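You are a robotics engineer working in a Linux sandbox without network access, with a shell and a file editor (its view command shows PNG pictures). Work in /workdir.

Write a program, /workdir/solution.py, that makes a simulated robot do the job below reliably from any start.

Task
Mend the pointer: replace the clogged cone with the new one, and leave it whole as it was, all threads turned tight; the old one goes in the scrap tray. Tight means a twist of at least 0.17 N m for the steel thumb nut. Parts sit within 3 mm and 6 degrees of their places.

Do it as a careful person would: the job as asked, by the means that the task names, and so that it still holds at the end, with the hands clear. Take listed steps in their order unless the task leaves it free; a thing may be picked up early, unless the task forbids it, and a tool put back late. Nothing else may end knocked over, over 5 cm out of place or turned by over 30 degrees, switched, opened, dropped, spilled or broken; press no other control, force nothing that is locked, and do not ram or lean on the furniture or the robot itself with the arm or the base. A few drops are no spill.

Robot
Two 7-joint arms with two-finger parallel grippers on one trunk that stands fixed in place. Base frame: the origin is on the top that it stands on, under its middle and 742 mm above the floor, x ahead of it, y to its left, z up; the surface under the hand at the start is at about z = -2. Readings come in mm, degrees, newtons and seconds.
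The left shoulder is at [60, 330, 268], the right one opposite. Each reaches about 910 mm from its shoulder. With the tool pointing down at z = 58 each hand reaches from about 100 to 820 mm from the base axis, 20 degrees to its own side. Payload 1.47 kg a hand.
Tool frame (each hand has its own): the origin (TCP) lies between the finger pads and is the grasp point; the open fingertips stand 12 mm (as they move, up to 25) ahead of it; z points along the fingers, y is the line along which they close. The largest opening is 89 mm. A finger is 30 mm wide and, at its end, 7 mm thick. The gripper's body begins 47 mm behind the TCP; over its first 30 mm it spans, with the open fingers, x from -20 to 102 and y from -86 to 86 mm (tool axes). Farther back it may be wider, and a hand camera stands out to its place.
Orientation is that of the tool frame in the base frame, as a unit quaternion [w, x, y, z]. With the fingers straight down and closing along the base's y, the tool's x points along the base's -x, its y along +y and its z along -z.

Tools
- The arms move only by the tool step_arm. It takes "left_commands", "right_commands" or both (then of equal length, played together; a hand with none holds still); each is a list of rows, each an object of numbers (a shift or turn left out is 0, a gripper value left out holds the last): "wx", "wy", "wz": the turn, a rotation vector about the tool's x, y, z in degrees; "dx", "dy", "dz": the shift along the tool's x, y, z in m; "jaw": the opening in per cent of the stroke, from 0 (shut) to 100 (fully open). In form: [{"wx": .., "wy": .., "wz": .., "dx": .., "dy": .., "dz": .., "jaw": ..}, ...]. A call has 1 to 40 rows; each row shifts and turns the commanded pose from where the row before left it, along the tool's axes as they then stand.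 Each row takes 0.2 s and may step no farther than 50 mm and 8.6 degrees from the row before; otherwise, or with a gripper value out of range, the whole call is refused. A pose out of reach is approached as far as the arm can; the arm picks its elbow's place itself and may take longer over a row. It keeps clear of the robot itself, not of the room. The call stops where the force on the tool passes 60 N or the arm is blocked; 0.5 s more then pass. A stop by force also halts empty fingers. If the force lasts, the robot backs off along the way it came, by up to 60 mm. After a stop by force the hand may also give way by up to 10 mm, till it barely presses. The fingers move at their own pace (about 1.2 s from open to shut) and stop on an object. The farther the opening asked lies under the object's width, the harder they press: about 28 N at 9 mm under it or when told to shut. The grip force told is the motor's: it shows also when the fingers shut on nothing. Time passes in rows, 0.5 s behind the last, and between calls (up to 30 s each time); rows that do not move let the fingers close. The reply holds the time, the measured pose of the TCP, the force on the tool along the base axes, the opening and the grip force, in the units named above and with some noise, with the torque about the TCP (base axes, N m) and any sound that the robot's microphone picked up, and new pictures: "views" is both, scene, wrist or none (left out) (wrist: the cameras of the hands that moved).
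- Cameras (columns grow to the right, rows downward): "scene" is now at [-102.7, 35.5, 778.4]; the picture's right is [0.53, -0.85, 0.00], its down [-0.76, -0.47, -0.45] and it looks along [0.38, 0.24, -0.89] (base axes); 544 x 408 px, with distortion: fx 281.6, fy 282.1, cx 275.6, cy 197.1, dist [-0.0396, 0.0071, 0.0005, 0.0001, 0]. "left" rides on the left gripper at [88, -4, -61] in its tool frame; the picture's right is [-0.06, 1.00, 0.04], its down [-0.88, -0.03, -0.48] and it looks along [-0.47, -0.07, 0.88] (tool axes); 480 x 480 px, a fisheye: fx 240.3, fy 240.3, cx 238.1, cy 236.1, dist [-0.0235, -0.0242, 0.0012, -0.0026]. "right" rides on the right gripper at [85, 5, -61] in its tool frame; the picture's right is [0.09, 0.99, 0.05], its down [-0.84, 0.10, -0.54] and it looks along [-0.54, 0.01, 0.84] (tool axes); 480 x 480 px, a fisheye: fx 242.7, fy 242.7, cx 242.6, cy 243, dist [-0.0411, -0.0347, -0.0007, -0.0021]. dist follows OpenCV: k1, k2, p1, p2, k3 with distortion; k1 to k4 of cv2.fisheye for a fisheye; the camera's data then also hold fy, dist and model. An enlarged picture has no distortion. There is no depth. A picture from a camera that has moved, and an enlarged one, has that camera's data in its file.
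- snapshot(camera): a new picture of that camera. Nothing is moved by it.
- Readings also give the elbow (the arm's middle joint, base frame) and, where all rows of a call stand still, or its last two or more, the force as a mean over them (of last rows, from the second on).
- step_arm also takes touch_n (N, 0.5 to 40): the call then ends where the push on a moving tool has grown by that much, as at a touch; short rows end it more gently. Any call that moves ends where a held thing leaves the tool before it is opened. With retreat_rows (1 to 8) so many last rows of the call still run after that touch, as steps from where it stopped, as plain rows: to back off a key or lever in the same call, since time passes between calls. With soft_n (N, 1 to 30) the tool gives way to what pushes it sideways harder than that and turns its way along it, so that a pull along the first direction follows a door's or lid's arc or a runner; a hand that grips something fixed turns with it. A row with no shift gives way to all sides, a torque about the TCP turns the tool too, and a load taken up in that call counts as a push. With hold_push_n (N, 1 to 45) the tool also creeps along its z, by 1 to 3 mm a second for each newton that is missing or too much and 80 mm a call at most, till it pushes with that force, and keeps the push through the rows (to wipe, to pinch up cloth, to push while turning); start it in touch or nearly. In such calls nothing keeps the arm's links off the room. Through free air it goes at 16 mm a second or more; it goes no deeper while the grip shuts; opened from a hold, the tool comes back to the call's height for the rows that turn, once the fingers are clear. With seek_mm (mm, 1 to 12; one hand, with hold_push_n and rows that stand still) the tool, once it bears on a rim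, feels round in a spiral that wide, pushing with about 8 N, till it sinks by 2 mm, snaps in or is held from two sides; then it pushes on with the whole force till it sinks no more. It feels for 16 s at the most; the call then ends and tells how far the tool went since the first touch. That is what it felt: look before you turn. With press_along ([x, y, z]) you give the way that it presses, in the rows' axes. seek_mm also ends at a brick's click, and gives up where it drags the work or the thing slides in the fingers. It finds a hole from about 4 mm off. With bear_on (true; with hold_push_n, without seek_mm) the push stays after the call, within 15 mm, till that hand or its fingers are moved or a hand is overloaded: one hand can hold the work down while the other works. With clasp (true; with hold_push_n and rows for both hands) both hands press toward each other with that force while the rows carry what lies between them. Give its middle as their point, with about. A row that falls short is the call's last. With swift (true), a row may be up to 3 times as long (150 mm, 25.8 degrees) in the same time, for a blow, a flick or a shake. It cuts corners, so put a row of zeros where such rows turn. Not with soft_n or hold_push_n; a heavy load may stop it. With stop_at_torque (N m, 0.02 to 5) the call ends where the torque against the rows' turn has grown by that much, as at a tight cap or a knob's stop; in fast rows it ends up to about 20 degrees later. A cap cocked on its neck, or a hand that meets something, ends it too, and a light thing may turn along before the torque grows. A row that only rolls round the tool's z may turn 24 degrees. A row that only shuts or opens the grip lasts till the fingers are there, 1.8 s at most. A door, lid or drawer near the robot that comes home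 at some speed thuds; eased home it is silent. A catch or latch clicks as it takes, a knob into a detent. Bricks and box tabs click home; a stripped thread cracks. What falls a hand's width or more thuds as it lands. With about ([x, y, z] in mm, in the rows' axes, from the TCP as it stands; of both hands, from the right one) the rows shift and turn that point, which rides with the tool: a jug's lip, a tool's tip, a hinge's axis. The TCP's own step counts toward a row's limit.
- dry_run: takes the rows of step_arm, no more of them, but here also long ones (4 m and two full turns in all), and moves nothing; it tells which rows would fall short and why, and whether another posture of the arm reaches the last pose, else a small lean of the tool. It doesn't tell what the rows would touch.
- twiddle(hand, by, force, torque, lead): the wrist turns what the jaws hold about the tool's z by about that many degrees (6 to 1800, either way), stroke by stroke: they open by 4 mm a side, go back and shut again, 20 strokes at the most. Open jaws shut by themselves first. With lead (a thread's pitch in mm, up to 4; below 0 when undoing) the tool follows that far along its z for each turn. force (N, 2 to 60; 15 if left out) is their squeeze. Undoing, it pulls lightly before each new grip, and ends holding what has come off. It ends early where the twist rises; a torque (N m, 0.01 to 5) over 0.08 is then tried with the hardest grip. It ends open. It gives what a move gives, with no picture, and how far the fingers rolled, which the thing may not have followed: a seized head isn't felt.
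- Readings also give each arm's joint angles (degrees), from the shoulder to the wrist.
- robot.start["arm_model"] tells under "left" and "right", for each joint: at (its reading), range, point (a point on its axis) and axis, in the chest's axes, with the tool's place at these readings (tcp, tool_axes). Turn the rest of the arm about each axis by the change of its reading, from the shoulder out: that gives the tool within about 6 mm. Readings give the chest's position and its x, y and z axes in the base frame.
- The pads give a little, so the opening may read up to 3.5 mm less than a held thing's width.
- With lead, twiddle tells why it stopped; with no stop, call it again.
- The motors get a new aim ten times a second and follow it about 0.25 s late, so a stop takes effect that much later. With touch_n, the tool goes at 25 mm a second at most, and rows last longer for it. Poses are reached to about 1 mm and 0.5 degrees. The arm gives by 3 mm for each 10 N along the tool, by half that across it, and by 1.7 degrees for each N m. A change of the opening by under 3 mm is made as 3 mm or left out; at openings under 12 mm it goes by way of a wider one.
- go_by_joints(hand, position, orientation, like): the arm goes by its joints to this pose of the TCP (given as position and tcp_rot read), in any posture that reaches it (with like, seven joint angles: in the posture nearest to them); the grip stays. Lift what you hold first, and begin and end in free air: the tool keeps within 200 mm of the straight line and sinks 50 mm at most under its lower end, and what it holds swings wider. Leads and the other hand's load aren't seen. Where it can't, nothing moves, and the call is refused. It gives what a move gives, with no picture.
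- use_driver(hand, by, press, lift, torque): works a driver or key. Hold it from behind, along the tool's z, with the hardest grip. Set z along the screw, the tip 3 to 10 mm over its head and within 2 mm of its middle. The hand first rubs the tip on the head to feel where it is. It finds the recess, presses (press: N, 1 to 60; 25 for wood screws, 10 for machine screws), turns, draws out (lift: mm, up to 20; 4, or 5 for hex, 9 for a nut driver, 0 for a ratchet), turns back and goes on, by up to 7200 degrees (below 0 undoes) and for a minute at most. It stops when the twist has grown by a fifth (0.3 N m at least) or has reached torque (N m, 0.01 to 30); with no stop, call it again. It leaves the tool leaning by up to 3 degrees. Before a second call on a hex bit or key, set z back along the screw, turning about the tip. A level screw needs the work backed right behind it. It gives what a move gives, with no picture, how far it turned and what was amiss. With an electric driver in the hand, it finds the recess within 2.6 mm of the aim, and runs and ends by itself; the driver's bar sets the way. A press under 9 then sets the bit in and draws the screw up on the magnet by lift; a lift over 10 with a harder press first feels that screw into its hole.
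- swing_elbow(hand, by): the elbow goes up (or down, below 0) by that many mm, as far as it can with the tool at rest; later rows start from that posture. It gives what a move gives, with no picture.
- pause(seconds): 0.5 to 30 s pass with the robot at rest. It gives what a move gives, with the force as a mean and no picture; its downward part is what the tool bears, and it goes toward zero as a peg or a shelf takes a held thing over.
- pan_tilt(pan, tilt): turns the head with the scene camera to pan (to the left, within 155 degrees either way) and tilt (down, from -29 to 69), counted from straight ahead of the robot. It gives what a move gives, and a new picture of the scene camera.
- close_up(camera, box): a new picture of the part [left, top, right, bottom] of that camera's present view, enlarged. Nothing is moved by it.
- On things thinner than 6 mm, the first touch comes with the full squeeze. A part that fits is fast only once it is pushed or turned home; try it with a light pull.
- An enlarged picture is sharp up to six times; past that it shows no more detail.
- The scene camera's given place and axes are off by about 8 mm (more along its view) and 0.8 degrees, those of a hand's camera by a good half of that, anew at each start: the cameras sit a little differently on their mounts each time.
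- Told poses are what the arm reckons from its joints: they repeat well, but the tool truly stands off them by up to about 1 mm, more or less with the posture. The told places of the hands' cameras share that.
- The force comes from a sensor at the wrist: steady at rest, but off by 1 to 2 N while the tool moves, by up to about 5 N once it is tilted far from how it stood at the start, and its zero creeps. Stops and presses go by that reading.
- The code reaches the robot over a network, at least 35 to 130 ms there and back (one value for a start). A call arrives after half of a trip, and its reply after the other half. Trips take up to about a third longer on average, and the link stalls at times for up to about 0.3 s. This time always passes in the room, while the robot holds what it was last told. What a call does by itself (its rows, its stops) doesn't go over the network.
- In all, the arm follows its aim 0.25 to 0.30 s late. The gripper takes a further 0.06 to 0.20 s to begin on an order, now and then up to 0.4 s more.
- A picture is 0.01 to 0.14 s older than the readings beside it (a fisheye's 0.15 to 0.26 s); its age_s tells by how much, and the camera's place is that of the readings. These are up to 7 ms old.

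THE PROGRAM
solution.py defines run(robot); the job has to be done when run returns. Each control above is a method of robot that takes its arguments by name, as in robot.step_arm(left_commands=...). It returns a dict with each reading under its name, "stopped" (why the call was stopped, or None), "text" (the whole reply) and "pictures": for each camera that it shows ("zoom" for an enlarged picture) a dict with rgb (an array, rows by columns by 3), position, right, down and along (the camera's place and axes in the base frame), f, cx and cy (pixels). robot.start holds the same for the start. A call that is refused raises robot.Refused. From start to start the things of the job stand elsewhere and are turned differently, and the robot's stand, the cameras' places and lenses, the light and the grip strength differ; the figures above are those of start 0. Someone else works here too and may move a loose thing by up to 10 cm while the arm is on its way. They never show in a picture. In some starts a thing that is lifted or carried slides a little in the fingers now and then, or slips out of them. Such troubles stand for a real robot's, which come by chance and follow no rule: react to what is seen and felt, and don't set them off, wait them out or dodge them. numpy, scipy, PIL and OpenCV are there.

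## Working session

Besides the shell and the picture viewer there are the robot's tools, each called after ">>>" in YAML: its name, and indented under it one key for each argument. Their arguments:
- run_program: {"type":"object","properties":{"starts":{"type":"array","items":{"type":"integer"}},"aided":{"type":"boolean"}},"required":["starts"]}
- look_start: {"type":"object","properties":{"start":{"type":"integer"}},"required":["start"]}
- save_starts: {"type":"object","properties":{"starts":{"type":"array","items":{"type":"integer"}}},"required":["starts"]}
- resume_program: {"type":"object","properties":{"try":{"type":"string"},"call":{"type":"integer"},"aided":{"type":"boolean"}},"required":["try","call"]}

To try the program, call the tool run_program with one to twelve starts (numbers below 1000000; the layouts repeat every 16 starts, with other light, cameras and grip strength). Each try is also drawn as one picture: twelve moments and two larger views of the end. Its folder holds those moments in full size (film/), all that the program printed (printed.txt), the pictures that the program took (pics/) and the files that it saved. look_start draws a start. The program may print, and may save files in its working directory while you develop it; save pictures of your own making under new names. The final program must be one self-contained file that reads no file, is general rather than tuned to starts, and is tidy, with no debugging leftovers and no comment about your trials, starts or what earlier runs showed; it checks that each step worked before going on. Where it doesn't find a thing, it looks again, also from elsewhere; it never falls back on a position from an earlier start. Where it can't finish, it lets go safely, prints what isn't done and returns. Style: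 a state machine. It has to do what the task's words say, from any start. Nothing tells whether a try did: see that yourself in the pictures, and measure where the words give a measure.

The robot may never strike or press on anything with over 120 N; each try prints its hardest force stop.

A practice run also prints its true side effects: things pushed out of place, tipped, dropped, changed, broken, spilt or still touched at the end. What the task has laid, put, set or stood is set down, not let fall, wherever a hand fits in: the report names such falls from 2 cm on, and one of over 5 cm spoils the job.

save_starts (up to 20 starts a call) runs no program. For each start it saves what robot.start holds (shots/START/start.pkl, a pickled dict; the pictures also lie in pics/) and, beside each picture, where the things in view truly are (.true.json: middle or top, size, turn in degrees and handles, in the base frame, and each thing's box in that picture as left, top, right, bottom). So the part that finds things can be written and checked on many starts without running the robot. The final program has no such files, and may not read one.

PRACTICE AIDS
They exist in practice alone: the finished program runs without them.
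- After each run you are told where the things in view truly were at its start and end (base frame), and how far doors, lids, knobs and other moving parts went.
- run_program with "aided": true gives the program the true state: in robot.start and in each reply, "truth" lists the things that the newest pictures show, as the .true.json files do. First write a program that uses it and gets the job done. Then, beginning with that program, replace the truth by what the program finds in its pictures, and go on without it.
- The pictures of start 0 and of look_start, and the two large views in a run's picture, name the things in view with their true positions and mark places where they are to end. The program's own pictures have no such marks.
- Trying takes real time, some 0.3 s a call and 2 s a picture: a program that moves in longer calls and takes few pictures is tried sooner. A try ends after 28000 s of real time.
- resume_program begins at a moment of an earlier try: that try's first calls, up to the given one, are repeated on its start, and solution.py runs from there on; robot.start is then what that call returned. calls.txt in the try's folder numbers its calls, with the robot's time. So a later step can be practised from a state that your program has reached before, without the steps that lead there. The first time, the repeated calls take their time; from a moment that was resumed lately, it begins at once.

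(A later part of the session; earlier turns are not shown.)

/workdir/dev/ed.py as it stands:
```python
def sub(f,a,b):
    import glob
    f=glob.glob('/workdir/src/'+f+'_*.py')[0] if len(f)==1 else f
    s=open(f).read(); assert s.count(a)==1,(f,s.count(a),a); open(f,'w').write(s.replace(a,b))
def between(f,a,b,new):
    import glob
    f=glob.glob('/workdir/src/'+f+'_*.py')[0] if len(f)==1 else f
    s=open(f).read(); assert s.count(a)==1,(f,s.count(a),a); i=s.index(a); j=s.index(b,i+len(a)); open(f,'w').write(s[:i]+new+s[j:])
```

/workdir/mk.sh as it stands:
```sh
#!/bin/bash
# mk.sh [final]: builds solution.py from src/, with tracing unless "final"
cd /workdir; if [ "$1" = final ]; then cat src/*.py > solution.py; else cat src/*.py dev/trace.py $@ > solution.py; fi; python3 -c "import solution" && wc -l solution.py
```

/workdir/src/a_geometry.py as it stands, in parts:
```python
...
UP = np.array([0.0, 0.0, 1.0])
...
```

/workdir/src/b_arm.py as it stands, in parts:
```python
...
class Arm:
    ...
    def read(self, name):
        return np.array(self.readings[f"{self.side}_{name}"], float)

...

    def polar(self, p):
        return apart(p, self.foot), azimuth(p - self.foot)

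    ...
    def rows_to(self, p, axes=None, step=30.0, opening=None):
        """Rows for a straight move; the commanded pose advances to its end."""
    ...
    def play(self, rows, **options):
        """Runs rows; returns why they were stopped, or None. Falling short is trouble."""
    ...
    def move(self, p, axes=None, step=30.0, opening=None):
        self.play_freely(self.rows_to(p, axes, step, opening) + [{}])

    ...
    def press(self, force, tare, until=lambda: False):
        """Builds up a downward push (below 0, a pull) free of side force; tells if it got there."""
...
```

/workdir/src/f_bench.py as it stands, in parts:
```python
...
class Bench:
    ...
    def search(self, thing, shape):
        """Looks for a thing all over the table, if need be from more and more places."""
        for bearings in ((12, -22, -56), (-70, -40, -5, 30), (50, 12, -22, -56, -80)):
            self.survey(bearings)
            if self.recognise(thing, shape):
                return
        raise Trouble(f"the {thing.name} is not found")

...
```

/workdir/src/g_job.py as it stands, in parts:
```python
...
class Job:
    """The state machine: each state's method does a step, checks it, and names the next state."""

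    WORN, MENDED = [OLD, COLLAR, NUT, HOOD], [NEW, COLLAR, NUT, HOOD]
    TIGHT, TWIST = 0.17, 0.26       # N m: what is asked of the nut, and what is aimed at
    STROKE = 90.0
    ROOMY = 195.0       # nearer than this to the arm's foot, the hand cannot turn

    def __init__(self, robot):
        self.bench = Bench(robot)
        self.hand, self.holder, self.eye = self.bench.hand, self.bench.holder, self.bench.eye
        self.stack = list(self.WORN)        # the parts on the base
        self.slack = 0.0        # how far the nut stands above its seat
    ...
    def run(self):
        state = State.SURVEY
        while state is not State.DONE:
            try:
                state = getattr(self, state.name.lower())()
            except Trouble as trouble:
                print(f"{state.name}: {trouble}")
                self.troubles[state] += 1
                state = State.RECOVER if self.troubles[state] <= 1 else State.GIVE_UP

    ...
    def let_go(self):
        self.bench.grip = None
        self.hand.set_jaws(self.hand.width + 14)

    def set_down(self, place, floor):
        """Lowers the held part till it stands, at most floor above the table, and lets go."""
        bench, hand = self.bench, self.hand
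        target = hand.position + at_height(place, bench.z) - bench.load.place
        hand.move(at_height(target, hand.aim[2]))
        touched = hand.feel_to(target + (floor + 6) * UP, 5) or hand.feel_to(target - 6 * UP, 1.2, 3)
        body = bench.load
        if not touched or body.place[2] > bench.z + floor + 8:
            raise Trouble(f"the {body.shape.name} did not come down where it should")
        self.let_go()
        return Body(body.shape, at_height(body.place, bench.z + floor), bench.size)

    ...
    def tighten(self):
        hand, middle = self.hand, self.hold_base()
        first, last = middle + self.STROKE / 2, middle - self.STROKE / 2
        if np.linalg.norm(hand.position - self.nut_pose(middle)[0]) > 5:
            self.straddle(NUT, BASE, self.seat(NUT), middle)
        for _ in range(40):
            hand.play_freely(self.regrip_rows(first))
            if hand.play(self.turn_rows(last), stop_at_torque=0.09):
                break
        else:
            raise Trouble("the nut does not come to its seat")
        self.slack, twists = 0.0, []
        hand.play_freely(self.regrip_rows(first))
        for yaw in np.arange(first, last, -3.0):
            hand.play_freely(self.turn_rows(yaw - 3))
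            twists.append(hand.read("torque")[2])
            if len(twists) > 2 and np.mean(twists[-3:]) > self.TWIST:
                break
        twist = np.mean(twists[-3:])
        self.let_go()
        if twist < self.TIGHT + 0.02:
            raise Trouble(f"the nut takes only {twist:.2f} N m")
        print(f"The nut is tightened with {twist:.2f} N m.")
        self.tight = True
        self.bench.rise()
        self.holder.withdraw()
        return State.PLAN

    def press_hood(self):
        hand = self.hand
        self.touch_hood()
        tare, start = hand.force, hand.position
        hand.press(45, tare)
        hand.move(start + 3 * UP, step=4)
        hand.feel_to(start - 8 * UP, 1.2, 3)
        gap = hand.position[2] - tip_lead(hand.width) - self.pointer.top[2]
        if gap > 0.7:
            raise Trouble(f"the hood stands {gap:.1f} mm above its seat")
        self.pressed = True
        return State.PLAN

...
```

>>> resume_program:
  try: "030_start2"
  call: 189
  aided: true

```text
start 2: the program ran to its end; ended at 590 s after 159 calls; force stops 0; side effects: none; picture: runs/031_start2/film.png
truly, at the start (base frame, mm): new cone middle [439.0, 402.0, 7.0], turned 175.0 degrees; pointer hood middle [367.0, 259.0, 59.0], turned -117.0 degrees; scrap tray top [406.0, 104.0, -5.0], turned -117.0 degrees; tone block middle [417.0, -28.0, 2.0], turned -99.0 degrees; scrap tray middle [406.0, 104.0, 4.0], turned -117.0 degrees; leaflet middle [642.0, 166.0, 122.0], turned -107.0 degrees; tone block middle [294.0, -17.0, 2.0], turned -58.0 degrees; tone block middle [457.0, -148.0, 2.0], turned -50.0 degrees; pointer base middle [367.0, 259.0, 36.0], turned -117.0 degrees; tone block middle [337.0, -286.0, 2.0], turned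 149.0 degrees; tone scale frame middle [252.0, -238.0, -1.0], turned -103.0 degrees
truly, at the end (base frame, mm): new cone middle [368.0, 259.0, 36.0], turned 151.0 degrees; pointer hood middle [368.0, 260.0, 59.0], turned -116.0 degrees; clogged cone middle [407.0, 107.0, 10.0], turned -137.0 degrees; scrap tray top [406.0, 104.0, -5.0], turned -117.0 degrees; pointer base middle [368.0, 260.0, 36.0], turned -117.0 degrees; scrap tray middle [406.0, 104.0, 4.0], turned -117.0 degrees; leaflet middle [642.0, 166.0, 122.0], turned -107.0 degrees; tone block middle [294.0, -17.0, 2.0], turned -58.0 degrees; tone block middle [417.0, -28.0, 2.0], turned -99.0 degrees; tone block middle [337.0, -286.0, 2.0], turned 149.0 degrees; tone scale frame middle [252.0, -238.0, -1.0], turned -103.0 degrees; tone block middle [348.0, -423.0, 2.0], turned -72.0 degrees; tone block middle [457.0, -148.0, 2.0], turned -50.0 degrees; tone block middle [229.0, -488.0, 2.0], turned -83.0 degrees; tone block middle [134.0, -467.0, 2.0], turned -66.0 degrees
The nut is tightened with 0.27 N m.
PRESS_HOOD: the left hand was stopped: stopped in row 10 (left hand): the held thing left the tool; the commanded pose is now the measured one
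PRESS_HOOD: the left hand was stopped: stopped in row 9 (left hand): the held thing left the tool; the commanded pose is now the measured one
Not done.
```

```bash
cd /workdir; dev/l 031_start2 "== set_on" 400 120 "HOLD|TRUE" | awk 'NR<45 || NR>75' | head -150
```

```text
== set_on 189
190 t340 l travel/carry [355.2 232. 106.5] y-113.3 F [-0.4 0.6 -0.3] T0.00 w25.2 
 191 fit look_at pointer [367.19 258.99 -8.3 ] d [-0.43 0.01 0. ] size 1.021 tilt 0.0 sup 0.74 agree 0.80
 192 fit check_grip nut [354.82 230.92 76.85] d [-0.09 -0.2 -0.36] size 1.017 tilt 0.2 sup 0.88 agree 0.86
 193 fit look_at pointer [367.42 259.21 -8.3 ] d [0.23 0.22 0. ] size 1.021 tilt 0.0 sup 0.70 agree 0.79
 194 fit set_on spindle's tip [367.17 259.29 70.31] d [-0.26 0.08 0. ] size 1.021 tilt 0.0 sup 0.74 agree 0.79
195 t342 l rise/move [354.8 231.1 114.1] y-113.4 F [-0.6 0. -0.3] T0.01 w25.2 
196 t343 l set_on/move [367.4 260.3 113. ] y-113.4 F [-0.2 0.1 -0.2] T0.00 w25.2 
197 t345 l set_on/feel_to [367.7 260.2 106.2] y-113.4 F [-0.4 0.1 -0.2] T0.00 w25.2 
198 t347 l set_on/feel_to [367.4 260.7 103.7] y-113.3 F [-0.4 -0.1 0.8] T0.02 w25.2 TOUCH
 199 fit check_grip nut [366.91 259.49 73.64] d [-0.16 -0.38 -0.26] size 1.017 tilt 0.5 sup 0.98 agree 0.83
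200 t348 l let_go/set_jaws [367.4 260.7 103.6] y-113.4 F [-0.2 -0.2 0. ] T0.00 w39.6 
== plan 200
== tighten 200
201 t350 l rise/move [367.1 259.9 147.1] y-113.4 F [-0.2 -0.1 0.2] T0.00 w39.6 
202 t351 l travel/sweep [367.9 259.2 147.1] y-113.4 F [-0.1 -0.1 0.2] T0.00 w69.6 
 203 fit look_at pointer [367.57 260.61 -8.3 ] d [0.14 0.4 0. ] size 1.021 tilt 0.0 sup 0.56 agree 0.77
204 t355 r hold_base/apply [291.1 115.3 174.8] y-27.8 F [1.4 0.2 1.5] T0.12 w0.0 
205 t358 r apply/move [336.9 203. 69.4] y-27.5 F [1.3 0.1 1.3] T0.10 w0.0 
206 t360 r apply/feel_to [342.1 211.7 38.6] y-27.5 F [1.2 0. 1.5] T0.11 w0.0 
207 t362 r hold_base/apply [345.2 217.9 38.2] y-27.5 F [1.4 0. 1.4] T0.13 w0.0 
208 t365 r apply/feel_to [346. 218.1 33.6] y-27.5 F [1.6 0. 2.6] T0.14 w0.0 TOUCH
209 t368 r hold_base/apply [345.3 217. 32.8] y-27.6 F [ 0.5 -3.1 34.3] T0.14 w0.0 
210 t369 l travel/sweep [368. 260.8 147.5] y-118.2 F [-0.3 -0.3 0.1] T-0.01 w43.6 
 211 fit look_at pointer [367.21 260.62 -8.3 ] d [-0.35 0.01 0. ] size 1.021 tilt 0.0 sup 0.56 agree 0.82
212 t370 l straddle/move [366.9 260.4 136.1] y-118.2 F [-0.3 -0.2 0.4] T-0.01 w43.6 
 213 fit look_at pointer [367.53 260.34 -8.3 ] d [0.32 0.72 0. ] size 1.021 tilt 0.0 sup 0.56 agree 0.81
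214 t372 l straddle/move [367.6 260.4 125.9] y-118.2 F [-0.4 -0.2 0.4] T0.00 w43.6 
215 t373 l straddle/feel_to [367.7 260.2 104.9] y-118.2 F [-0.4 0. 0.3] T0.00 w43.6 
216 t376 l tighten [367. 260.1 104.8] y-72.9 F [-2.6 -1.2 1.1] T0.00 w25.6 
217 t378 l tighten [367.4 259.7 104.2] y-163.0 F [ 0.5 -3.7 0.2] T0.03 w25.6 
218 t381 l tighten [366.9 259.9 104. ] y-73.2 F [-2.9 -1.5 0.9] T-0.01 w25.6 
219 t383 l tighten [367.4 259.6 103.7] y-163.1 F [-0.4 -0.8 -0.1] T-0.01 w25.6 
220 t386 l tighten [366.8 260.4 103.8] y-73.0 F [-2.5 -0.6 0.4] T0.00 w25.6 
221 t388 l tighten [367.8 259.7 103.6] y-163.0 F [-0.3 -0.9 0.6] T0.00 w25.6 
222 t391 l tighten [367. 259.8 103.6] y-72.9 F [-2.6 -0.5 1. ] T0.01 w25.6 
223 t392 l tighten [367. 259.8 103.3] y-162.9 F [-2.7 -1.6 1. ] T0.01 w25.6 
224 t395 l tighten [367. 260.5 103.1] y-72.9 F [-3. -0.7 0.7] T0.01 w25.6 
225 t397 l tighten [367.7 259.8 102.8] y-162.9 F [-0.6 -1. 0.2] T-0.03 w25.6 
226 t400 l tighten [367. 259.9 103.2] y-73.2 F [-2.4 -1.5 0.3] T0.03 w25.6 
227 t401 l tighten [367.2 259.8 102.9] y-162.6 F [-3.6 -1.7 0.7] T0.03 w25.6 
228 t404 l tighten [367. 260. 102.5] y-72.6 F [-2.5 -1.1 1.3] T0.02 w25.6 
229 t406 l tighten [367.4 259.7 102.1] y-163.1 F [-0.7 -0.5 0.4] T-0.02 w25.6 
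230 t409 l tighten [367. 259.9 102.2] y-73.2 F [-1.8 -0.2 0.7] T0.02 w25.6 
262 t480 l tighten [367.3 259.7 96.5] y-78.4 F [ 0.2 -0.3 0.7] T0.10 w25.6 
263 t481 l tighten [367.3 259.7 96.5] y-81.1 F [ 0.9 -0.1 0.6] T0.10 w25.6 
264 t482 l tighten [367.2 259.7 96.5] y-84.0 F [1.7 0.1 0.7] T0.08 w25.6 
265 t483 l tighten [367.1 259.7 96.5] y-87.1 F [-1. 0.4 1. ] T0.15 w25.6 
266 t484 l tighten [367.1 259.7 96.5] y-90.0 F [-0.5 0.1 0.3] T0.12 w25.2 
267 t485 l tighten [367. 259.7 96.5] y-93.2 F [-0.3 0.1 0. ] T0.11 w25.2 
268 t486 l tighten [367.1 259.6 96.5] y-96.2 F [ 0.2 -0.1 0.3] T0.05 w24.8 
269 t486 l tighten [367. 259.7 96.5] y-99.0 F [ 0. -0.2 0.7] T0.17 w24.8 
270 t487 l tighten [367. 259.7 96.5] y-101.9 F [0.4 0. 0.3] T0.22 w24.8 
271 t488 l tighten [366.9 259.7 96.6] y-104.7 F [-0.7 0.4 0.3] T0.26 w24.8 
272 t489 l tighten [367. 259.7 96.6] y-108.0 F [ 0.4 -0.2 0.2] T0.32 w24.8 
273 t490 l let_go/set_jaws [367. 259.7 96.8] y-108.6 F [-0.3 0.2 0.3] T0.00 w39.2 
274 t492 l rise/move [367. 259.8 146.9] y-108.6 F [-0.1 0.2 0.5] T0.00 w39.2 
275 t494 r withdraw/move [345.8 219.9 39.6] y-27.5 F [ 1.4 -0.2 1.3] T0.14 w0.0 
276 t500 r tighten/withdraw [ 356.6 -278. 336.1] y-50.1 F [ 0.2 0.1 -0.3] T0.00 w0.0 
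== plan 276
== fetch 276
277 t502 l travel/sweep [485.2 285.9 145.5] y-106.1 F [-0.5 0.5 0.3] T-0.01 w73.2 
 278 fit look_at hood [485.49 285. -8.3 ] d [ 0.19 -0.17 0. ] size 1.021 tilt 0.0 sup 0.93 agree 0.94
279 t503 l travel/sweep [485.1 285.4 145.3] y-121.8 F [-0.3 0.2 0.6] T-0.01 w73.2 
 280 fit look_at hood [485.2 285.31 -8.3 ] d [-0.29 0.31 0. ] size 1.021 tilt 0.0 sup 0.88 agree 0.93
281 t505 l straddle/move [485.4 285.5 114.3] y-121.8 F [-0.1 0.1 0.4] T0.00 w73.2 
 282 fit look_at hood [485.41 285.27 -8.3 ] d [ 0.21 -0.04 0. ] size 1.021 tilt 0.0 sup 0.76 agree 0.93
283 t506 l straddle/move [484.6 284.9 103.9] y-121.8 F [-0.1 0.2 0.5] T0.00 w73.2 
284 t509 l straddle/feel_to [485. 285.2 60.5] y-121.8 F [-0.4 -0.1 -0.1] T-0.01 w73.2 
285 t510 l shut_on/set_jaws [485. 285. 61.5] y-121.8 F [ 0. -0.1 0.4] T0.01 w54.8 
 286 fit clasp hood [485.37 285.54 -8.3 ] d [ 0.46 -0.05 0. ] size 1.017 tilt 0.0 sup 0.96 agree 0.66
== plan 286
== set_on 286
287 t514 l travel/carry [352.6 234.9 185.2] y-121.7 F [-0.5 0.1 -0.1] T0.01 w54.8 
 288 fit look_at pointer [367.94 260.18 -8.3 ] d [-0.59 -0.16 0. ] size 1.021 tilt 0.0 sup 0.71 agree 0.79
 289 fit check_grip hood [352.96 235.21 114.9 ] d [-0.07 -0.11 -0. ] size 1.017 tilt 0.1 sup 0.85 agree 0.85
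 290 fit look_at pointer [367.75 260.09 -8.3 ] d [-0.19 -0.08 0. ] size 1.021 tilt 0.0 sup 0.70 agree 0.81
 291 fit set_on nut [367.72 260.1 67.45] d [-0.03 0. 0. ] size 1.021 tilt 0.0 sup 0.91 agree 0.81
292 t516 l set_on/move [367.3 259.1 154.1] y-121.8 F [-0.2 -0.3 0.2] T0.00 w54.8 
293 t518 l set_on/feel_to [366.9 259.2 146.4] y-121.8 F [-0.3 0. -0.1] T0.00 w54.8 
294 t526 l set_on/feel_to [367.2 259.5 84.8] y-121.8 F [-0.9 0.4 1. ] T-0.01 w54.8 TOUCH
 295 fit check_grip hood [367.82 260.19 14.56] d [0.01 0.01 0.55] size 1.017 tilt 0.4 sup 0.95 agree 0.88
296 t527 l let_go/set_jaws [367.2 259.5 84.8] y-121.8 F [-0.4 -0.2 0.5] T-0.01 w68.8 
== plan 296
== press_hood 296
297 t529 l rise/move [366.8 258.8 146.4] y-121.8 F [-0.5 0.1 0.5] T0.00 w68.8 
298 t530 l travel/sweep [368.2 259.5 146.2] y-115.8 F [-0.5 0.4 0.4] T0.00 w21.6 
 299 fit look_at pointer [367.76 259.8 -8.3 ] d [ 0.01 -0.29 0. ] size 1.021 tilt 0.0 sup 0.87 agree 0.90
300 t532 l touch_hood/move [368.1 259.6 146.1] y-114.1 F [-0.5 0.1 0.5] T0.00 w21.6 
301 t537 l touch_hood/feel_to [368.2 259.3 117.8] y-114.1 F [-0.5 0.2 1.4] T0.00 w21.2 TOUCH
302 t538 l press_hood/press [368.7 259.3 117.7] y-114.1 F [-1.4 0.4 4.8] T-0.01 w21.6 
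303 t539 l press_hood/press [369. 259.3 117.5] y-114.1 F [-2.4 1.5 8.8] T-0.01 w21.6 
304 t540 l press_hood/press [369.3 259.6 117.3] y-114.1 F [-2.7 0.6 11. ] T0.00 w21.6 
305 t540 l press_hood/press [368.7 259.6 116. ] y-114.1 F [-4.8 1.1 14.5] T0.00 w22.4 heard: snap
306 t541 l press_hood/press [368.8 259.6 115.9] y-114.1 F [-5. 1.2 17.7] T-0.01 w22.4 
307 t542 l press_hood/press [369. 259.5 115.8] y-114.1 F [-6.6 1.3 22.4] T-0.01 w22.8 
308 t544 l press_hood/press [369. 259.5 115.6] y-114.0 F [-6.2 1.8 27.3] T-0.01 w20.8 
309 t545 l press_hood/press [369.2 259.5 116.1] y-114.0 F [-7. 2.1 31.6] T-0.01 w19.2 
310 t546 l press_hood/press [369.1 259.6 116.1] y-114.1 F [-6.6 1. 33.5] T0.00 w19.2 
311 t547 l press_hood/press [369. 259.6 116.1] y-114.0 F [-6.8 2.5 36.9] T-0.01 w19.6 
312 t548 l press_hood/press [368.9 259.7 115.9] y-114.1 F [-7. 2. 40.5] T-0.01 w20.0 
313 t548 l press_hood/press [368.9 259.7 115.8] y-114.1 F [-8.4 1.8 45. ] T0.00 w20.0 
314 t549 l press_hood/press [368.4 259.9 115.8] y-114.1 F [-7. 1.1 44.2] T0.00 w20.4 
315 t550 l press_hood/press [367.9 260. 115.5] y-114.1 F [-5.5 2.4 45.6] T-0.02 w20.4 
316 t551 l press_hood/press [367.8 260.1 115.5] y-114.1 F [-5.3 2.2 45.4] T-0.02 w20.4 
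317 t552 l press_hood/press [367.2 260.3 115.9] y-114.1 F [-3.6 1.6 43.7] T-0.04 w20.4 
318 t553 l press_hood/press [367.1 260.3 115.8] y-114.1 F [-4.1 1.5 45.6] T-0.03 w20.4 
319 t554 l press_hood/press [367.1 260.4 115.8] y-114.1 F [-4.2 1.3 45.7] T-0.03 w20.4 
320 t554 l press_hood/press [366.8 260.4 115.8] y-114.0 F [-2.5 2. 44.3] T-0.06 w20.4 
321 t557 l press_hood/move [367.9 259.2 120.8] y-114.1 F [-0.3 0.2 0.7] T-0.01 w22.0 stopped in row 10 (left hand): the 
!! TROUBLE the left hand was stopped: stopped in row 10 (left hand): the held thing left the tool; the commanded pose is
== recover 321
322 t558 l recover/set_jaws [367.9 259.2 120.8] y-114.1 F [-0.4 0.2 0.7] T0.00 w26.0 
323 t560 l recover/move [367.8 259.3 141. ] y-114.1 F [-0.2 0. 0.3] T0.00 w26.0 
324 t560 l rise/move [367.7 259.5 146.9] y-114.1 F [-0.5 0.2 0.3] T0.00 w26.0 
== plan 324
== press_hood 324
325 t562 l travel/sweep [367.6 259.4 146.8] y-115.8 F [-0.1 0. 0.3] T0.01 w22.0 
 326 fit look_at pointer [367.67 260.22 -8.3 ] d [-0.09 -0.59 0. ] size 1.021 tilt 0.0 sup 0.97 agree 0.91
327 t563 l touch_hood/move [367.4 260.5 146.9] y-114.1 F [-0.3 0. 0.5] T0.00 w22.0 
328 t568 l touch_hood/feel_to [367.8 260.3 116.4] y-114.1 F [-0.6 0. 1.4] T0.01 w22.0 TOUCH
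329 t569 l press_hood/press [368. 260.3 116.3] y-114.1 F [-2.3 0.1 5.5] T0.01 w22.0 
330 t570 l press_hood/press [368. 260.2 116.2] y-114.1 F [-2.8 1.8 9.7] T0.00 w22.4 
331 t571 l press_hood/press [368.1 260.2 116.1] y-114.1 F [-4.4 -0.3 13.9] T0.02 w22.4 
332 t572 l press_hood/press [368.2 260.2 116. ] y-114.1 F [-4.9 1.1 18. ] T0.00 w22.8 
333 t573 l press_hood/press [368.5 259.8 116.1] y-114.0 F [-2. 0.5 18.2] T0.03 w18.8 
334 t575 l press_hood/press [369. 260.1 115. ] y-114.0 F [-4.1 0.7 21.1] T0.00 w27.2 
335 t576 l press_hood/press [369.3 259.8 115.9] y-114.0 F [-5.4 1.4 26.7] T-0.04 w20.4 
336 t577 l press_hood/press [369.3 259.8 115.8] y-114.1 F [-7.7 -0.5 31.9] T0.04 w20.8 
337 t578 l press_hood/press [369.1 259.9 115.8] y-114.1 F [-7.8 1.1 35.6] T-0.01 w20.8 
338 t579 l press_hood/press [368.9 260. 115.7] y-114.1 F [-7.8 2.5 39.5] T-0.02 w21.2 
339 t580 l press_hood/press [368.4 260. 115.8] y-114.1 F [-7.9 2. 43.2] T-0.02 w21.6 
340 t581 l press_hood/press [368. 260.1 114.6] y-114.1 F [-7. 2.6 43.3] T0.02 w26.8 
341 t582 l press_hood/press [368.1 260.2 115.5] y-114.1 F [-6.9 1.3 46.5] T-0.01 w21.6 
342 t583 l press_hood/press [367.8 260.3 115.5] y-114.1 F [-5.5 2.6 45.7] T-0.04 w21.6 
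343 t584 l press_hood/press [367.7 260.3 115.5] y-114.0 F [-5.1 2.6 45.5] T-0.04 w21.6 
344 t585 l press_hood/press [367.3 260.5 115.5] y-114.1 F [-5.1 0.2 44.9] T-0.02 w21.6 
345 t586 l press_hood/press [367.1 260.5 115.5] y-114.1 F [-4.2 1.5 46. ] T-0.02 w21.6 
346 t586 l press_hood/press [367.1 260.5 115.5] y-114.1 F [-4.3 1.6 46. ] T-0.03 w21.6 
347 t587 l press_hood/press [366.6 260.8 115.4] y-114.0 F [-2.4 0.8 44.6] T-0.03 w21.6 
348 t589 l press_hood/move [367.4 260.1 119.2] y-114.0 F [-0.4 0.1 0.6] T0.00 w22.4 stopped in row 9 (left hand): the he
!! TROUBLE the left hand was stopped: stopped in row 9 (left hand): the held thing left the tool; the commanded pose is 
== give_up 348
END mount [-3.91 -5.24 -0.87 0.11 0.05 0.18] z -8.30 size 1.021
```

```bash
cd /workdir; dev/l 031_start2 "^256 " 62 120 "xxx" | grep -v HOLD; grep -A2 "^272 " runs/031_start2/log.txt | grep HOLD
```

```text
256 t470 l tighten [367.3 260.2 97.5] y-72.8 F [-0.8 -0.3 0.5] T0.01 w25.2 
257 t471 l tighten [367.6 260.1 97.1] y-163.0 F [-0.9 0.4 2.7] T-0.01 w25.2 
 TRUE steel thumb nut [367.0, 260.0, 75.0] 101.0 0 [67.0, 83.0]
258 t474 l tighten [367.4 260.3 96.7] y-73.0 F [-1.9 -0.1 0.9] T0.00 w25.2 
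 TRUE steel thumb nut [367.0, 260.0, 75.0] 100.0 0 [67.0, 83.0]
259 t475 l tighten [367.6 260.6 96.9] y-108.0 F [0.8 1.6 0.2] T-0.04 w25.2 stopped in row 4 (left hand): the torque grew
 TRUE steel thumb nut [367.0, 260.0, 75.0] 80.0 0 [67.0, 83.0]
260 t479 l tighten [367.3 259.7 96.5] y-72.6 F [ 0. -0.1 0.7] T0.01 w25.6 
 TRUE new cone [368.0, 259.0, 36.0] 151.0 0 [20.0, 52.0]
261 t480 l tighten [367.3 259.7 96.5] y-75.2 F [-0.2 0.2 0.4] T0.05 w25.6 
 TRUE steel thumb nut [367.0, 260.0, 75.0] 78.0 0 [67.0, 83.0]
262 t480 l tighten [367.3 259.7 96.5] y-78.4 F [ 0.2 -0.3 0.7] T0.10 w25.6 
 TRUE steel thumb nut [367.0, 260.0, 75.0] 75.0 0 [67.0, 83.0]
263 t481 l tighten [367.3 259.7 96.5] y-81.1 F [ 0.9 -0.1 0.6] T0.10 w25.6 
 TRUE new cone [368.0, 260.0, 36.0] 151.0 0 [20.0, 52.0]
 TRUE steel thumb nut [367.0, 260.0, 75.0] 72.0 0 [67.0, 83.0]
264 t482 l tighten [367.2 259.7 96.5] y-84.0 F [1.7 0.1 0.7] T0.08 w25.6 
 TRUE new cone [367.0, 260.0, 36.0] 151.0 0 [20.0, 52.0]
 TRUE steel thumb nut [367.0, 260.0, 75.0] 69.0 0 [67.0, 83.0]
265 t483 l tighten [367.1 259.7 96.5] y-87.1 F [-1. 0.4 1. ] T0.15 w25.6 
 TRUE steel thumb nut [367.0, 260.0, 75.0] 67.0 0 [67.0, 83.0]
266 t484 l tighten [367.1 259.7 96.5] y-90.0 F [-0.5 0.1 0.3] T0.12 w25.2 
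 TRUE steel thumb nut [367.0, 260.0, 75.0] 66.0 0 [67.0, 83.0]
267 t485 l tighten [367. 259.7 96.5] y-93.2 F [-0.3 0.1 0. ] T0.11 w25.2 
268 t486 l tighten [367.1 259.6 96.5] y-96.2 F [ 0.2 -0.1 0.3] T0.05 w24.8 
269 t486 l tighten [367. 259.7 96.5] y-99.0 F [ 0. -0.2 0.7] T0.17 w24.8 
 TRUE steel thumb nut [367.0, 260.0, 75.0] 65.0 0 [67.0, 83.0]
270 t487 l tighten [367. 259.7 96.5] y-101.9 F [0.4 0. 0.3] T0.22 w24.8 
 TRUE steel thumb nut [367.0, 260.0, 75.0] 63.0 0 [67.0, 83.0]
271 t488 l tighten [366.9 259.7 96.6] y-104.7 F [-0.7 0.4 0.3] T0.26 w24.8 
 TRUE new cone [368.0, 260.0, 36.0] 151.0 0 [20.0, 52.0]
 TRUE clamp collar [367.0, 260.0, 59.0] -117.0 0 [52.0, 67.0]
 TRUE steel thumb nut [367.0, 260.0, 75.0] 61.0 0 [67.0, 83.0]
272 t489 l tighten [367. 259.7 96.6] y-108.0 F [ 0.4 -0.2 0.2] T0.32 w24.8 
 TRUE steel thumb nut [367.0, 260.0, 75.0] 59.0 0 [67.0, 83.0]
273 t490 l let_go/set_jaws [367. 259.7 96.8] y-108.6 F [-0.3 0.2 0.3] T0.00 w39.2 
274 t492 l rise/move [367. 259.8 146.9] y-108.6 F [-0.1 0.2 0.5] T0.00 w39.2 
275 t494 r withdraw/move [345.8 219.9 39.6] y-27.5 F [ 1.4 -0.2 1.3] T0.14 w0.0 
 TRUE steel thumb nut [368.0, 260.0, 75.0] 59.0 0 [67.0, 83.0]
 TRUE pointer base [368.0, 260.0, 36.0] -117.0 0 [-9.0, 81.0]
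276 t500 r tighten/withdraw [ 356.6 -278. 336.1] y-50.1 F [ 0.2 0.1 -0.3] T0.00 w0.0 
== plan 276
== fetch 276
      HOLD [345.6 217.9  32.7] F [ 1.1 -1.1 33.3] Jr [ 75  41 -16 125 -12 -35 -71]
```

```bash
cd /workdir; python3 - <<'EOF'
exec(open('/workdir/dev/ed.py').read())
sub('g','0.17, 0.26 ','0.17, 0.24 ')
between('g','''            twists.append(hand.read("torque")[2])''','''        self.let_go()
        if twist <''','''            twists.append(hand.read("torque")[2])
            twist = max(twist, np.mean(twists[-2:]))
            if twist > self.TWIST:
                break
''')
sub('g','self.slack, twists = 0.0, []','self.slack, twist, twists = 0.0, 0.0, [0.0]')
sub('g','''        hand.press(45, tare)
        hand.move(start + 3 * UP, step=4)
''','''        hand.press(48, tare, until=lambda: hand.heard("snap"))
        hand.play(hand.rows_to(start + 3 * UP, step=4))
        hand.move(start + 3 * UP, opening=22)
''')
sub('b','''    def polar(self, p):''','''    def heard(self, sound):
        return any(line.startswith("heard") and sound in line
                   for line in self.readings["text"].splitlines())

    def polar(self, p):''')
sub('g','self.troubles[state] <= 1','self.troubles[state] <= 2')
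EOF
cat > dev/sm <<'EOF'
#!/usr/bin/env python3
# sm PREFIX: one summary for each run
import sys,glob,re
for d in sorted(glob.glob('/workdir/runs/%s*'%sys.argv[1]),key=lambda d:int(d.split('start')[-1])):
    try: L=open(d+'/log.txt').read().split('\n')
    except OSError: print(d,'no log'); continue
    st=[l.split()[1] for l in L if l.startswith('==') and 'plan' not in l]
    norm='survey measure pull_hood park undo_nut lift_off park lift_off park lift_off scrap fetch set_on fetch set_on fetch set_on tighten fetch set_on press_hood check'.split()
    ex=list(st)
    for s in norm:
        if s in ex: ex.remove(s)
    def before(w):
        o=[]
        for i,l in enumerate(L):
            if 'heard: '+w in l:
                p=[x for x in L[:i] if re.match(r'\d+ t',x)][-1]; o.append(re.search(r'F \[([^]]*)\]',p).group(1).split()[2])
        return o
    other=[l.split()[0]+':'+l.split('heard:')[1] for l in L if 'heard:' in l and not re.search('heard: (pop|snap)$',l)]
    n=int(d.split('start')[-1]); print(n,'L%d'%(n%16),'extra',' '.join(ex),'| pop',*before('pop'),'snap',*before('snap'),*other)
    for i,l in enumerate(L):
        if 'TROUBLE' in l: print('    ',[x for x in L[:i] if x.startswith('==')][-1],l[11:110], L[i+1])
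EOF
chmod +x dev/sm; ./mk.sh
```

```text
1526 solution.py
```

>>> run_program:
  starts: [1,3,5,7,8,11]
  aided: true

```text
start 1: the program ran to its end; ended at 159 s after 109 calls; force stops 0; side effects: none; picture: runs/032_start1/film.png
truly, at the start (base frame, mm): new cone middle [247.0, 512.0, 13.0], turned -169.0 degrees; pointer hood middle [228.0, 343.0, 64.0], turned -87.0 degrees; scrap tray top [299.0, 207.0, 2.0], turned -95.0 degrees; tone block middle [465.0, 32.0, 9.0], turned 47.0 degrees; tone block middle [377.0, 73.0, 9.0], turned -131.0 degrees; tone block middle [279.0, 76.0, 9.0], turned -58.0 degrees; tone block middle [485.0, -100.0, 9.0], turned 165.0 degrees; scrap tray middle [299.0, 207.0, 12.0], turned -95.0 degrees; tone scale frame middle [334.0, -120.0, 5.0], turned -77.0 degrees; tone block middle [474.0, -228.0, 9.0], turned -77.0 degrees; pointer base middle [228.0, 343.0, 41.0], turned -87.0 degrees; leaflet middle [463.0, 480.0, 138.0], turned -83.0 degrees
truly, at the end (base frame, mm): new cone middle [247.0, 512.0, 13.0], turned -169.0 degrees; pointer hood middle [228.0, 343.0, 64.0], turned -87.0 degrees; scrap tray top [299.0, 207.0, 2.0], turned -95.0 degrees; pointer base middle [228.0, 343.0, 41.0], turned -87.0 degrees; scrap tray middle [299.0, 207.0, 12.0], turned -95.0 degrees; leaflet middle [463.0, 480.0, 138.0], turned -83.0 degrees; tone block middle [279.0, 76.0, 9.0], turned -58.0 degrees; tone block middle [360.0, -316.0, 9.0], turned -4.0 degrees; tone block middle [377.0, 73.0, 9.0], turned -131.0 degrees; tone block middle [453.0, -336.0, 9.0], turned -138.0 degrees; tone block middle [474.0, -228.0, 9.0], turned -77.0 degrees; tone scale frame middle [334.0, -120.0, 5.0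], turned -77.0 degrees; tone block middle [485.0, -100.0, 9.0], turned 165.0 degrees; tone block middle [465.0, 32.0, 9.0], turned 47.0 degrees
MAKE_ROOM: the pointer does not slide
MAKE_ROOM: the pointer does not slide
MAKE_ROOM: the pointer does not slide
Not done.

start 3: the program ran to its end; ended at 86 s after 52 calls; force stops 0; side effects: none; picture: runs/032_start3/film.png
truly, at the start (base frame, mm): new cone middle [345.0, 342.0, 8.0], turned -133.0 degrees; pointer hood middle [307.0, 186.0, 61.0], turned -104.0 degrees; scrap tray top [270.0, 43.0, -4.0], turned -80.0 degrees; leaflet middle [506.0, 164.0, 118.0], turned -98.0 degrees; tone block middle [374.0, -83.0, 4.0], turned -167.0 degrees; tone block middle [423.0, -192.0, 4.0], turned -7.0 degrees; pointer base middle [307.0, 186.0, 38.0], turned -104.0 degrees; scrap tray middle [270.0, 43.0, 5.0], turned -80.0 degrees; tone block middle [248.0, -76.0, 4.0], turned -100.0 degrees
truly, at the end (base frame, mm): new cone middle [345.0, 342.0, 8.0], turned -133.0 degrees; pointer hood middle [307.0, 186.0, 61.0], turned -104.0 degrees; scrap tray top [270.0, 43.0, -4.0], turned -80.0 degrees; pointer base middle [307.0, 186.0, 38.0], turned -104.0 degrees; scrap tray middle [270.0, 43.0, 5.0], turned -80.0 degrees; leaflet middle [506.0, 164.0, 118.0], turned -98.0 degrees; tone block middle [248.0, -76.0, 4.0], turned -100.0 degrees; tone block middle [374.0, -83.0, 4.0], turned -167.0 degrees; tone block middle [423.0, -192.0, 4.0], turned -7.0 degrees; tone scale frame middle [236.0, -289.0, 0.0], turned -97.0 degrees
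PULL_HOOD: the right hand cannot reach its aim
PULL_HOOD: the right hand cannot reach its aim
PULL_HOOD: the right hand cannot reach its aim
Not done.

start 5: the program ran to its end; ended at 127 s after 73 calls; force stops 0; side effects: lp base was pushed out of place; picture: runs/032_start5/film.png
truly, at the start (base frame, mm): new cone middle [152.0, 466.0, 8.0], turned -145.0 degrees; pointer hood middle [187.0, 349.0, 58.0], turned -76.0 degrees; scrap tray top [243.0, 185.0, -3.0], turned -58.0 degrees; tone block middle [468.0, -18.0, 5.0], turned 4.0 degrees; tone block middle [402.0, -82.0, 5.0], turned -148.0 degrees; tone block middle [358.0, 45.0, 5.0], turned -141.0 degrees; tone block middle [480.0, -183.0, 5.0], turned -82.0 degrees; tone scale frame middle [304.0, -151.0, 1.0], turned -75.0 degrees; tone block middle [238.0, 36.0, 5.0], turned -87.0 degrees; scrap tray middle [243.0, 185.0, 7.0], turned -58.0 degrees
truly, at the end (base frame, mm): new cone middle [152.0, 466.0, 8.0], turned -145.0 degrees; pointer hood middle [251.0, 358.0, 58.0], turned -76.0 degrees; scrap tray top [243.0, 185.0, -3.0], turned -58.0 degrees; pointer base middle [251.0, 358.0, 36.0], turned -76.0 degrees; scrap tray middle [243.0, 185.0, 7.0], turned -58.0 degrees; leaflet middle [411.0, 442.0, 126.0], turned -78.0 degrees; tone block middle [238.0, 36.0, 5.0], turned -87.0 degrees; tone block middle [358.0, 45.0, 5.0], turned -141.0 degrees; tone block middle [468.0, -18.0, 5.0], turned 4.0 degrees; tone block middle [402.0, -82.0, 5.0], turned -148.0 degrees; tone scale frame middle [304.0, -151.0, 1.0], turned -75.0 degrees
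PULL_HOOD: the right hand cannot reach its aim
PULL_HOOD: the right hand cannot reach its aim
PULL_HOOD: the right hand cannot reach its aim
Not done.

start 7: the program ran to its end; ended at 70 s after 46 calls; force stops 0; side effects: none; picture: runs/032_start7/film.png
truly, at the start (base frame, mm): new cone middle [168.0, 189.0, 10.0], turned -133.0 degrees; pointer hood middle [304.0, 74.0, 62.0], turned -103.0 degrees; scrap tray top [324.0, 287.0, -2.0], turned 82.0 degrees; leaflet middle [569.0, 85.0, 136.0], turned -94.0 degrees; scrap tray middle [324.0, 287.0, 7.0], turned 82.0 degrees; pointer base middle [304.0, 74.0, 39.0], turned -103.0 degrees; tone block middle [337.0, -134.0, 6.0], turned -112.0 degrees; tone block middle [244.0, -134.0, 6.0], turned -38.0 degrees; tone block middle [400.0, -256.0, 6.0], turned 33.0 degrees
truly, at the end (base frame, mm): new cone middle [168.0, 189.0, 10.0], turned -133.0 degrees; pointer hood middle [304.0, 74.0, 62.0], turned -103.0 degrees; scrap tray top [324.0, 287.0, -2.0], turned 82.0 degrees; pointer base middle [304.0, 74.0, 39.0], turned -103.0 degrees; tone block middle [244.0, -134.0, 6.0], turned -38.0 degrees; tone block middle [337.0, -134.0, 6.0], turned -112.0 degrees; scrap tray middle [324.0, 287.0, 7.0], turned 82.0 degrees; leaflet middle [569.0, 85.0, 136.0], turned -94.0 degrees; tone block middle [400.0, -256.0, 6.0], turned 33.0 degrees; tone scale frame middle [294.0, -430.0, 2.0], turned -97.0 degrees; tone block middle [425.0, -387.0, 6.0], turned 172.0 degrees
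PULL_HOOD: the right hand cannot reach its aim
PULL_HOOD: the right hand cannot reach its aim
PULL_HOOD: the right hand cannot reach its aim
Not done.

start 8: the program ran to its end; ended at 685 s after 379 calls; force stops 2, the hardest at 82 N; side effects: none; picture: runs/032_start8/film.png
truly, at the start (base frame, mm): new cone middle [165.0, 199.0, 7.0], turned -40.0 degrees; pointer hood middle [260.0, 38.0, 56.0], turned -106.0 degrees; scrap tray top [214.0, -116.0, -4.0], turned -118.0 degrees; leaflet middle [504.0, -16.0, 131.0], turned -93.0 degrees; tone block middle [292.0, -208.0, 3.0], turned -81.0 degrees; pointer base middle [260.0, 38.0, 34.0], turned -106.0 degrees; scrap tray middle [214.0, -116.0, 6.0], turned -118.0 degrees; tone block middle [393.0, -336.0, 3.0], turned 21.0 degrees; tone block middle [218.0, -241.0, 3.0], turned -122.0 degrees
truly, at the end (base frame, mm): new cone middle [271.0, 43.0, 35.0], turned -50.0 degrees; pointer hood middle [272.0, 43.0, 56.0], turned -107.0 degrees; clogged cone middle [211.0, -116.0, 11.0], turned -127.0 degrees; scrap tray top [214.0, -116.0, -4.0], turned -118.0 degrees; pointer base middle [272.0, 43.0, 34.0], turned -114.0 degrees; leaflet middle [504.0, -16.0, 131.0], turned -93.0 degrees; scrap tray middle [214.0, -116.0, 6.0], turned -118.0 degrees; tone block middle [393.0, -336.0, 3.0], turned 21.0 degrees; tone block middle [292.0, -208.0, 3.0], turned -81.0 degrees; tone block middle [218.0, -241.0, 3.0], turned -122.0 degrees; tone block middle [307.0, -447.0, 3.0], turned 155.0 degrees; tone scale frame middle [199.0, -459.0, -1.0], turned -103.0 degrees
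UNDO_NUT: the left hand was stopped: stopped in row 33 (right hand): the force on the tool passed its limit at 64 N (the readings are from after the stop); the commanded pose is now the measured one
TIGHTEN: the left hand was stopped: stopped in row 4 (right hand): the force on the tool passed its limit at 82 N (the readings are from after the stop); the commanded pose is now the measured one
The nut is tightened with 0.28 N m.
The pointer is mended, and the clogged cone is in the scrap tray.

start 11: the program ran to its end; ended at 65 s after 45 calls; force stops 0; side effects: none; picture: runs/032_start11/film.png
truly, at the start (base frame, mm): new cone middle [21.0, 185.0, 12.0], turned 45.0 degrees; pointer hood middle [188.0, 185.0, 62.0], turned -76.0 degrees; scrap tray top [212.0, 45.0, 0.0], turned -103.0 degrees; leaflet middle [415.0, 282.0, 134.0], turned -96.0 degrees; tone block middle [313.0, -82.0, 8.0], turned -66.0 degrees; tone block middle [382.0, -193.0, 8.0], turned -28.0 degrees; scrap tray middle [212.0, 45.0, 10.0], turned -103.0 degrees; tone block middle [201.0, -92.0, 8.0], turned -134.0 degrees
truly, at the end (base frame, mm): new cone middle [21.0, 185.0, 12.0], turned 45.0 degrees; pointer hood middle [188.0, 185.0, 62.0], turned -76.0 degrees; scrap tray top [212.0, 45.0, 0.0], turned -103.0 degrees; pointer base middle [188.0, 185.0, 40.0], turned -76.0 degrees; scrap tray middle [212.0, 45.0, 10.0], turned -103.0 degrees; leaflet middle [415.0, 282.0, 134.0], turned -96.0 degrees; tone block middle [201.0, -92.0, 8.0], turned -134.0 degrees; tone block middle [313.0, -82.0, 8.0], turned -66.0 degrees; tone scale frame middle [204.0, -297.0, 4.0], turned -87.0 degrees
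PULL_HOOD: the right hand cannot reach its aim
RECOVER: the right hand cannot reach its aim
RECOVER: the right hand cannot reach its aim
RECOVER: the right hand cannot reach its aim
Not done.
```

```bash
cd /workdir; for s in 3 5 7 11; do echo "-- $s"; grep -B2 -m1 "TROUBLE" runs/032_start$s/log.txt | sed -E 's/ +/ /g' | cut -c1-330; done; echo; dev/l 032_start1 "== make_room" 12 150; grep -B7 -A1 "TROUBLE" runs/032_start8/log.txt | sed -E 's/ +/ /g' | cut -c1-150
```

```text
-- 3
35 t52 r pull_hood/hold_base/apply/move [252.6 148.4 70.1] y-55.5 F [1.1 0.8 1.5] T0.01 w0.0 J [ -38 -42 118 144 9 -13 -38 -158] 
36 t53 r pull_hood/hold_base/apply/feel_to [254.7 149.8 61.7] y-55.5 F [1. 0.5 1.8] T0.01 w0.0 J [ -39 -45 115 143 -9 -14 -20 -151] right hand out of reach, approached as far as the arm can: row 3 (row 3: the arm would meet the robot's body; short by 5.0 mm and 0.0 degrees)
!! TROUBLE the right hand cannot reach its aim
-- 5
58 t92 r pull_hood/hold_base/apply [263.7 194.6 176.2] y4.4 F [ 0.1 -0.2 -0.5] T0.00 w0.0 J [ 161 -68 -93 128 -91 31 -67 -370] 
59 t95 r pull_hood/hold_base/apply/move [257.9 269.1 97.3] y4.4 F [-0.2 -0.2 -0.6] T-0.02 w0.0 J [ 175 -104 -89 115 -116 53 -70 -301] right hand out of reach, approached as far as the arm can: row 7 (row 7: joint 1 at its end (1 is at the shoulder); short by 19.0 mm and 0.0 degrees)
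!! TROUBLE the right hand cannot reach its aim
-- 7
 33 fit look_at pointer [303.43 73.36 -4.99] d [-0.08 -0.4 0. ] size 1.025 tilt 0.0 sup 0.94 agree 0.89
34 t50 r pull_hood/hold_base/apply [230.2 -85.2 192.4] y-33.2 F [ 0.1 -0.2 -0.1] T0.02 w0.0 J [ 101 -114 -62 181 -89 82 -48 -593] right hand out of reach, approached as far as the arm can: row 10 (row 10: joint 2, 4 at its end (1 is at the shoulder); short by 26.0 mm and 4.0 degrees)
!! TROUBLE the right hand cannot reach its aim
-- 11
 35 fit look_at pointer [188.11 185.51 10.26] d [-0.06 0.23 0. ] size 0.992 tilt 0.0 sup 0.92 agree 0.89
36 t56 r pull_hood/hold_base/apply [ 85. 52.8 201. ] y-48.8 F [ 1.3 0.2 -2. ] T0.09 w0.0 J [ 33 -67 73 157 48 35 -64 -434] right hand out of reach, approached as far as the arm can: row 16 (row 16: the arm would meet the robot's body; short by 5.0 mm and 0.0 degrees)
!! TROUBLE the right hand cannot reach its aim

== make_room 28
29 t38 l travel/sweep [254.7 345.3 147.9] y-170.6 F [-0.4 0.1 0.4] T0.00 w88.9 
30 t40 l slide_pointer/move [231.3 344.3 140.1] y-170.3 F [0. 0.1 0.1] T-0.01 w88.9 
31 t43 l slide_pointer/feel_to [230.2 344. 73.9] y-170.5 F [-0.1 0. 0.4] T0.00 w88.9 
32 t45 l shut_on/set_jaws [230.6 343.9 75. ] y-170.4 F [-0.5 -1.1 2.9] T-0.01 w52.8 
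33 t46 l slide_pointer/feel_to [230.7 343.9 75. ] y-170.5 F [0.4 2.1 0.2] T0.21 w52.8 TOUCH
34 t48 l let_go/set_jaws [230.7 343.9 75. ] y-170.5 F [0. 0.1 0.2] T-0.01 w66.9 
35 t50 l make_room/slide_pointer [255.2 346.3 148. ] y-170.4 F [-0.2 -0.1 0.4] T0.00 w66.9 
!! TROUBLE the pointer does not slide
== recover 35
36 t51 l recover/set_jaws [255.1 346.2 147.8] y-170.4 F [-0.2 -0.1 0.4] T0.01 w70.7 
37 t52 l recover/move [255. 345.8 167.6] y-170.4 F [ 0.1 -0.2 0. ] T0.00 w71.1 
 TRUE pointer base [263.0, 41.0, 34.0] -107.0 0 [-8.0, 77.0]
77 t194 l undo_nut [262.2 38.7 101.1] y-188.8 F [2.1 2. 0. ] T0.00 w23.2 J [ 27 -10 28 150 7 39 40 311] stopped in row 33 (right hand): the force on t
 HOLD [212.4 2.5 20.6] F [-0.3 -0.8 0.7] Jr [ 112 7 -36 158 -129 31 77]
 TRUE clamp collar [265.0, 39.0, 57.0] -108.0 1 [50.0, 64.0]
 TRUE steel thumb nut [265.0, 39.0, 79.0] 36.0 1 [71.0, 87.0]
 TRUE clogged cone [265.0, 39.0, 35.0] -111.0 1 [20.0, 50.0]
 TRUE pointer base [265.0, 39.0, 35.0] -111.0 1 [-8.0, 78.0]
!! TROUBLE the left hand was stopped: stopped in row 33 (right hand): the force on the tool passed its limit at 64 N (the readings are from after the 
== recover 77
--
 TRUE pointer base [271.0, 43.0, 35.0] -114.0 0 [-8.0, 77.0]
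301 t567 l tighten [265.5 40.9 92.2] y-174.3 F [-0.2 -0.2 0.6] T-0.01 w32.4 J [ 1 33 70 122 138 -52 -78 276] stopped in row 4 (right hand): the force 
 HOLD [218.4 7.4 21.6] F [0.4 0.4 0.2] Jr [ 80 6 -6 157 -128 34 74]
 TRUE new cone [271.0, 43.0, 35.0] -50.0 0 [20.0, 50.0]
 TRUE clamp collar [271.0, 43.0, 57.0] -111.0 0 [50.0, 64.0]
 TRUE steel thumb nut [271.0, 43.0, 71.0] -54.0 0 [64.0, 79.0]
 TRUE pointer base [271.0, 43.0, 34.0] -114.0 0 [-8.0, 77.0]
!! TROUBLE the left hand was stopped: stopped in row 4 (right hand): the force on the tool passed its limit at 82 N (the readings are from after the s
== recover 301
```

```bash
cd /workdir; awk '/^[0-9]+ t/{n=$1" "$2} /HOLD/{print n,$0}' runs/032_start8/log.txt | sed -E 's/ +/ /g' | awk '($1>=40 && $1<=77 && $1%3==2) || ($1>=270 && $1<=301 && ($1%4==0 || $1>297))' | cut -c1-120; grep -h " r .*apply " runs/032_start8/log.txt | sed -E 's/ +/ /g' | cut -c1-150 | head -3
```

```text
44 t69 HOLD [222.1 8.6 31.7] F [ 1.6 -7.3 33.3] Jr [ 112 5 -38 157 -128 30 73]
50 t76 HOLD [222.1 8.6 31.7] F [ 0.9 -8.2 34. ] Jr [ 112 5 -38 157 -128 30 73]
53 t81 HOLD [222.1 8.6 31.7] F [ 1.6 -6.4 32. ] Jr [ 112 5 -38 157 -128 30 73]
56 t84 HOLD [222.1 8.7 31.7] F [ 1. -8.8 34.9] Jr [ 112 5 -38 157 -128 30 73]
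59 t89 HOLD [222.1 8.7 31.7] F [ 0.7 -8. 34.3] Jr [ 112 5 -38 157 -128 30 73]
65 t94 HOLD [222.1 8.7 31.7] F [ 0.9 -7.9 34. ] Jr [ 112 5 -38 157 -128 30 73]
68 t117 HOLD [221.6 8.5 31.6] F [ 1.1 -8.7 36.9] Jr [ 112 5 -38 157 -128 31 73]
71 t148 HOLD [221.6 8.7 31.6] F [ 0.5 -9. 37.4] Jr [ 112 5 -38 157 -128 31 73]
74 t170 HOLD [217.8 7. 29.6] F [-4.9 -9.7 34.7] Jr [ 112 5 -37 157 -128 30 74]
77 t194 HOLD [212.4 2.5 20.6] F [-0.3 -0.8 0.7] Jr [ 112 7 -36 158 -129 31 77]
272 t502 HOLD [226.4 11.8 31.6] F [ 0.4 -9.4 34.5] Jr [ 80 5 -7 157 -127 33 71]
276 t510 HOLD [226.4 11.9 31.6] F [ 0.3 -10.1 35.5] Jr [ 80 5 -7 157 -127 33 71]
280 t519 HOLD [225.6 11.7 31.7] F [ -1.6 -11.9 38.8] Jr [ 80 5 -7 157 -127 33 71]
284 t528 HOLD [225.3 11.9 31.9] F [-1. -9.8 35.4] Jr [ 80 5 -7 157 -127 33 71]
288 t537 HOLD [225. 12.1 31.9] F [ -2.5 -11.7 38.6] Jr [ 80 5 -7 157 -127 33 71]
292 t546 HOLD [225.1 12.3 31.6] F [ -2.7 -11.5 39.3] Jr [ 80 5 -7 157 -127 33 71]
296 t555 HOLD [223.3 11.6 30.7] F [-3.9 -9. 35.3] Jr [ 80 5 -7 157 -127 33 71]
298 t560 HOLD [222. 10.4 27.5] F [ -4.9 -10.8 37. ] Jr [ 80 5 -7 157 -128 33 73]
299 t564 HOLD [220.1 8.7 24.5] F [ -6.2 -12.1 36.7] Jr [ 80 6 -6 157 -128 33 73]
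300 t565 HOLD [220.4 9.1 24.2] F [ -5.9 -10.9 35.3] Jr [ 80 6 -6 157 -128 33 73]
301 t567 HOLD [218.4 7.4 21.6] F [0.4 0.4 0.2] Jr [ 80 6 -6 157 -128 34 74]
34 t53 r pull_hood/hold_base/apply [129.3 -58.8 173.8] y-53.7 F [ 0.1 -0.5 0.3] T0.06 w0.0 J [ 116 -58 -15 177 -66 62 15 -522] 
37 t60 r pull_hood/hold_base/apply [223.2 9.3 37.7] y-53.7 F [-2.5 -1. 0.6] T0.03 w0.0 J [ 112 3 -40 157 -127 28 69 -262] 
39 t65 r pull_hood/hold_base/apply [222.1 8.6 31.7] y-54.5 F [ 1.3 -8.2 34.3] T0.00 w0.0 J [ 112 5 -38 157 -128 30 73 -253] 
```

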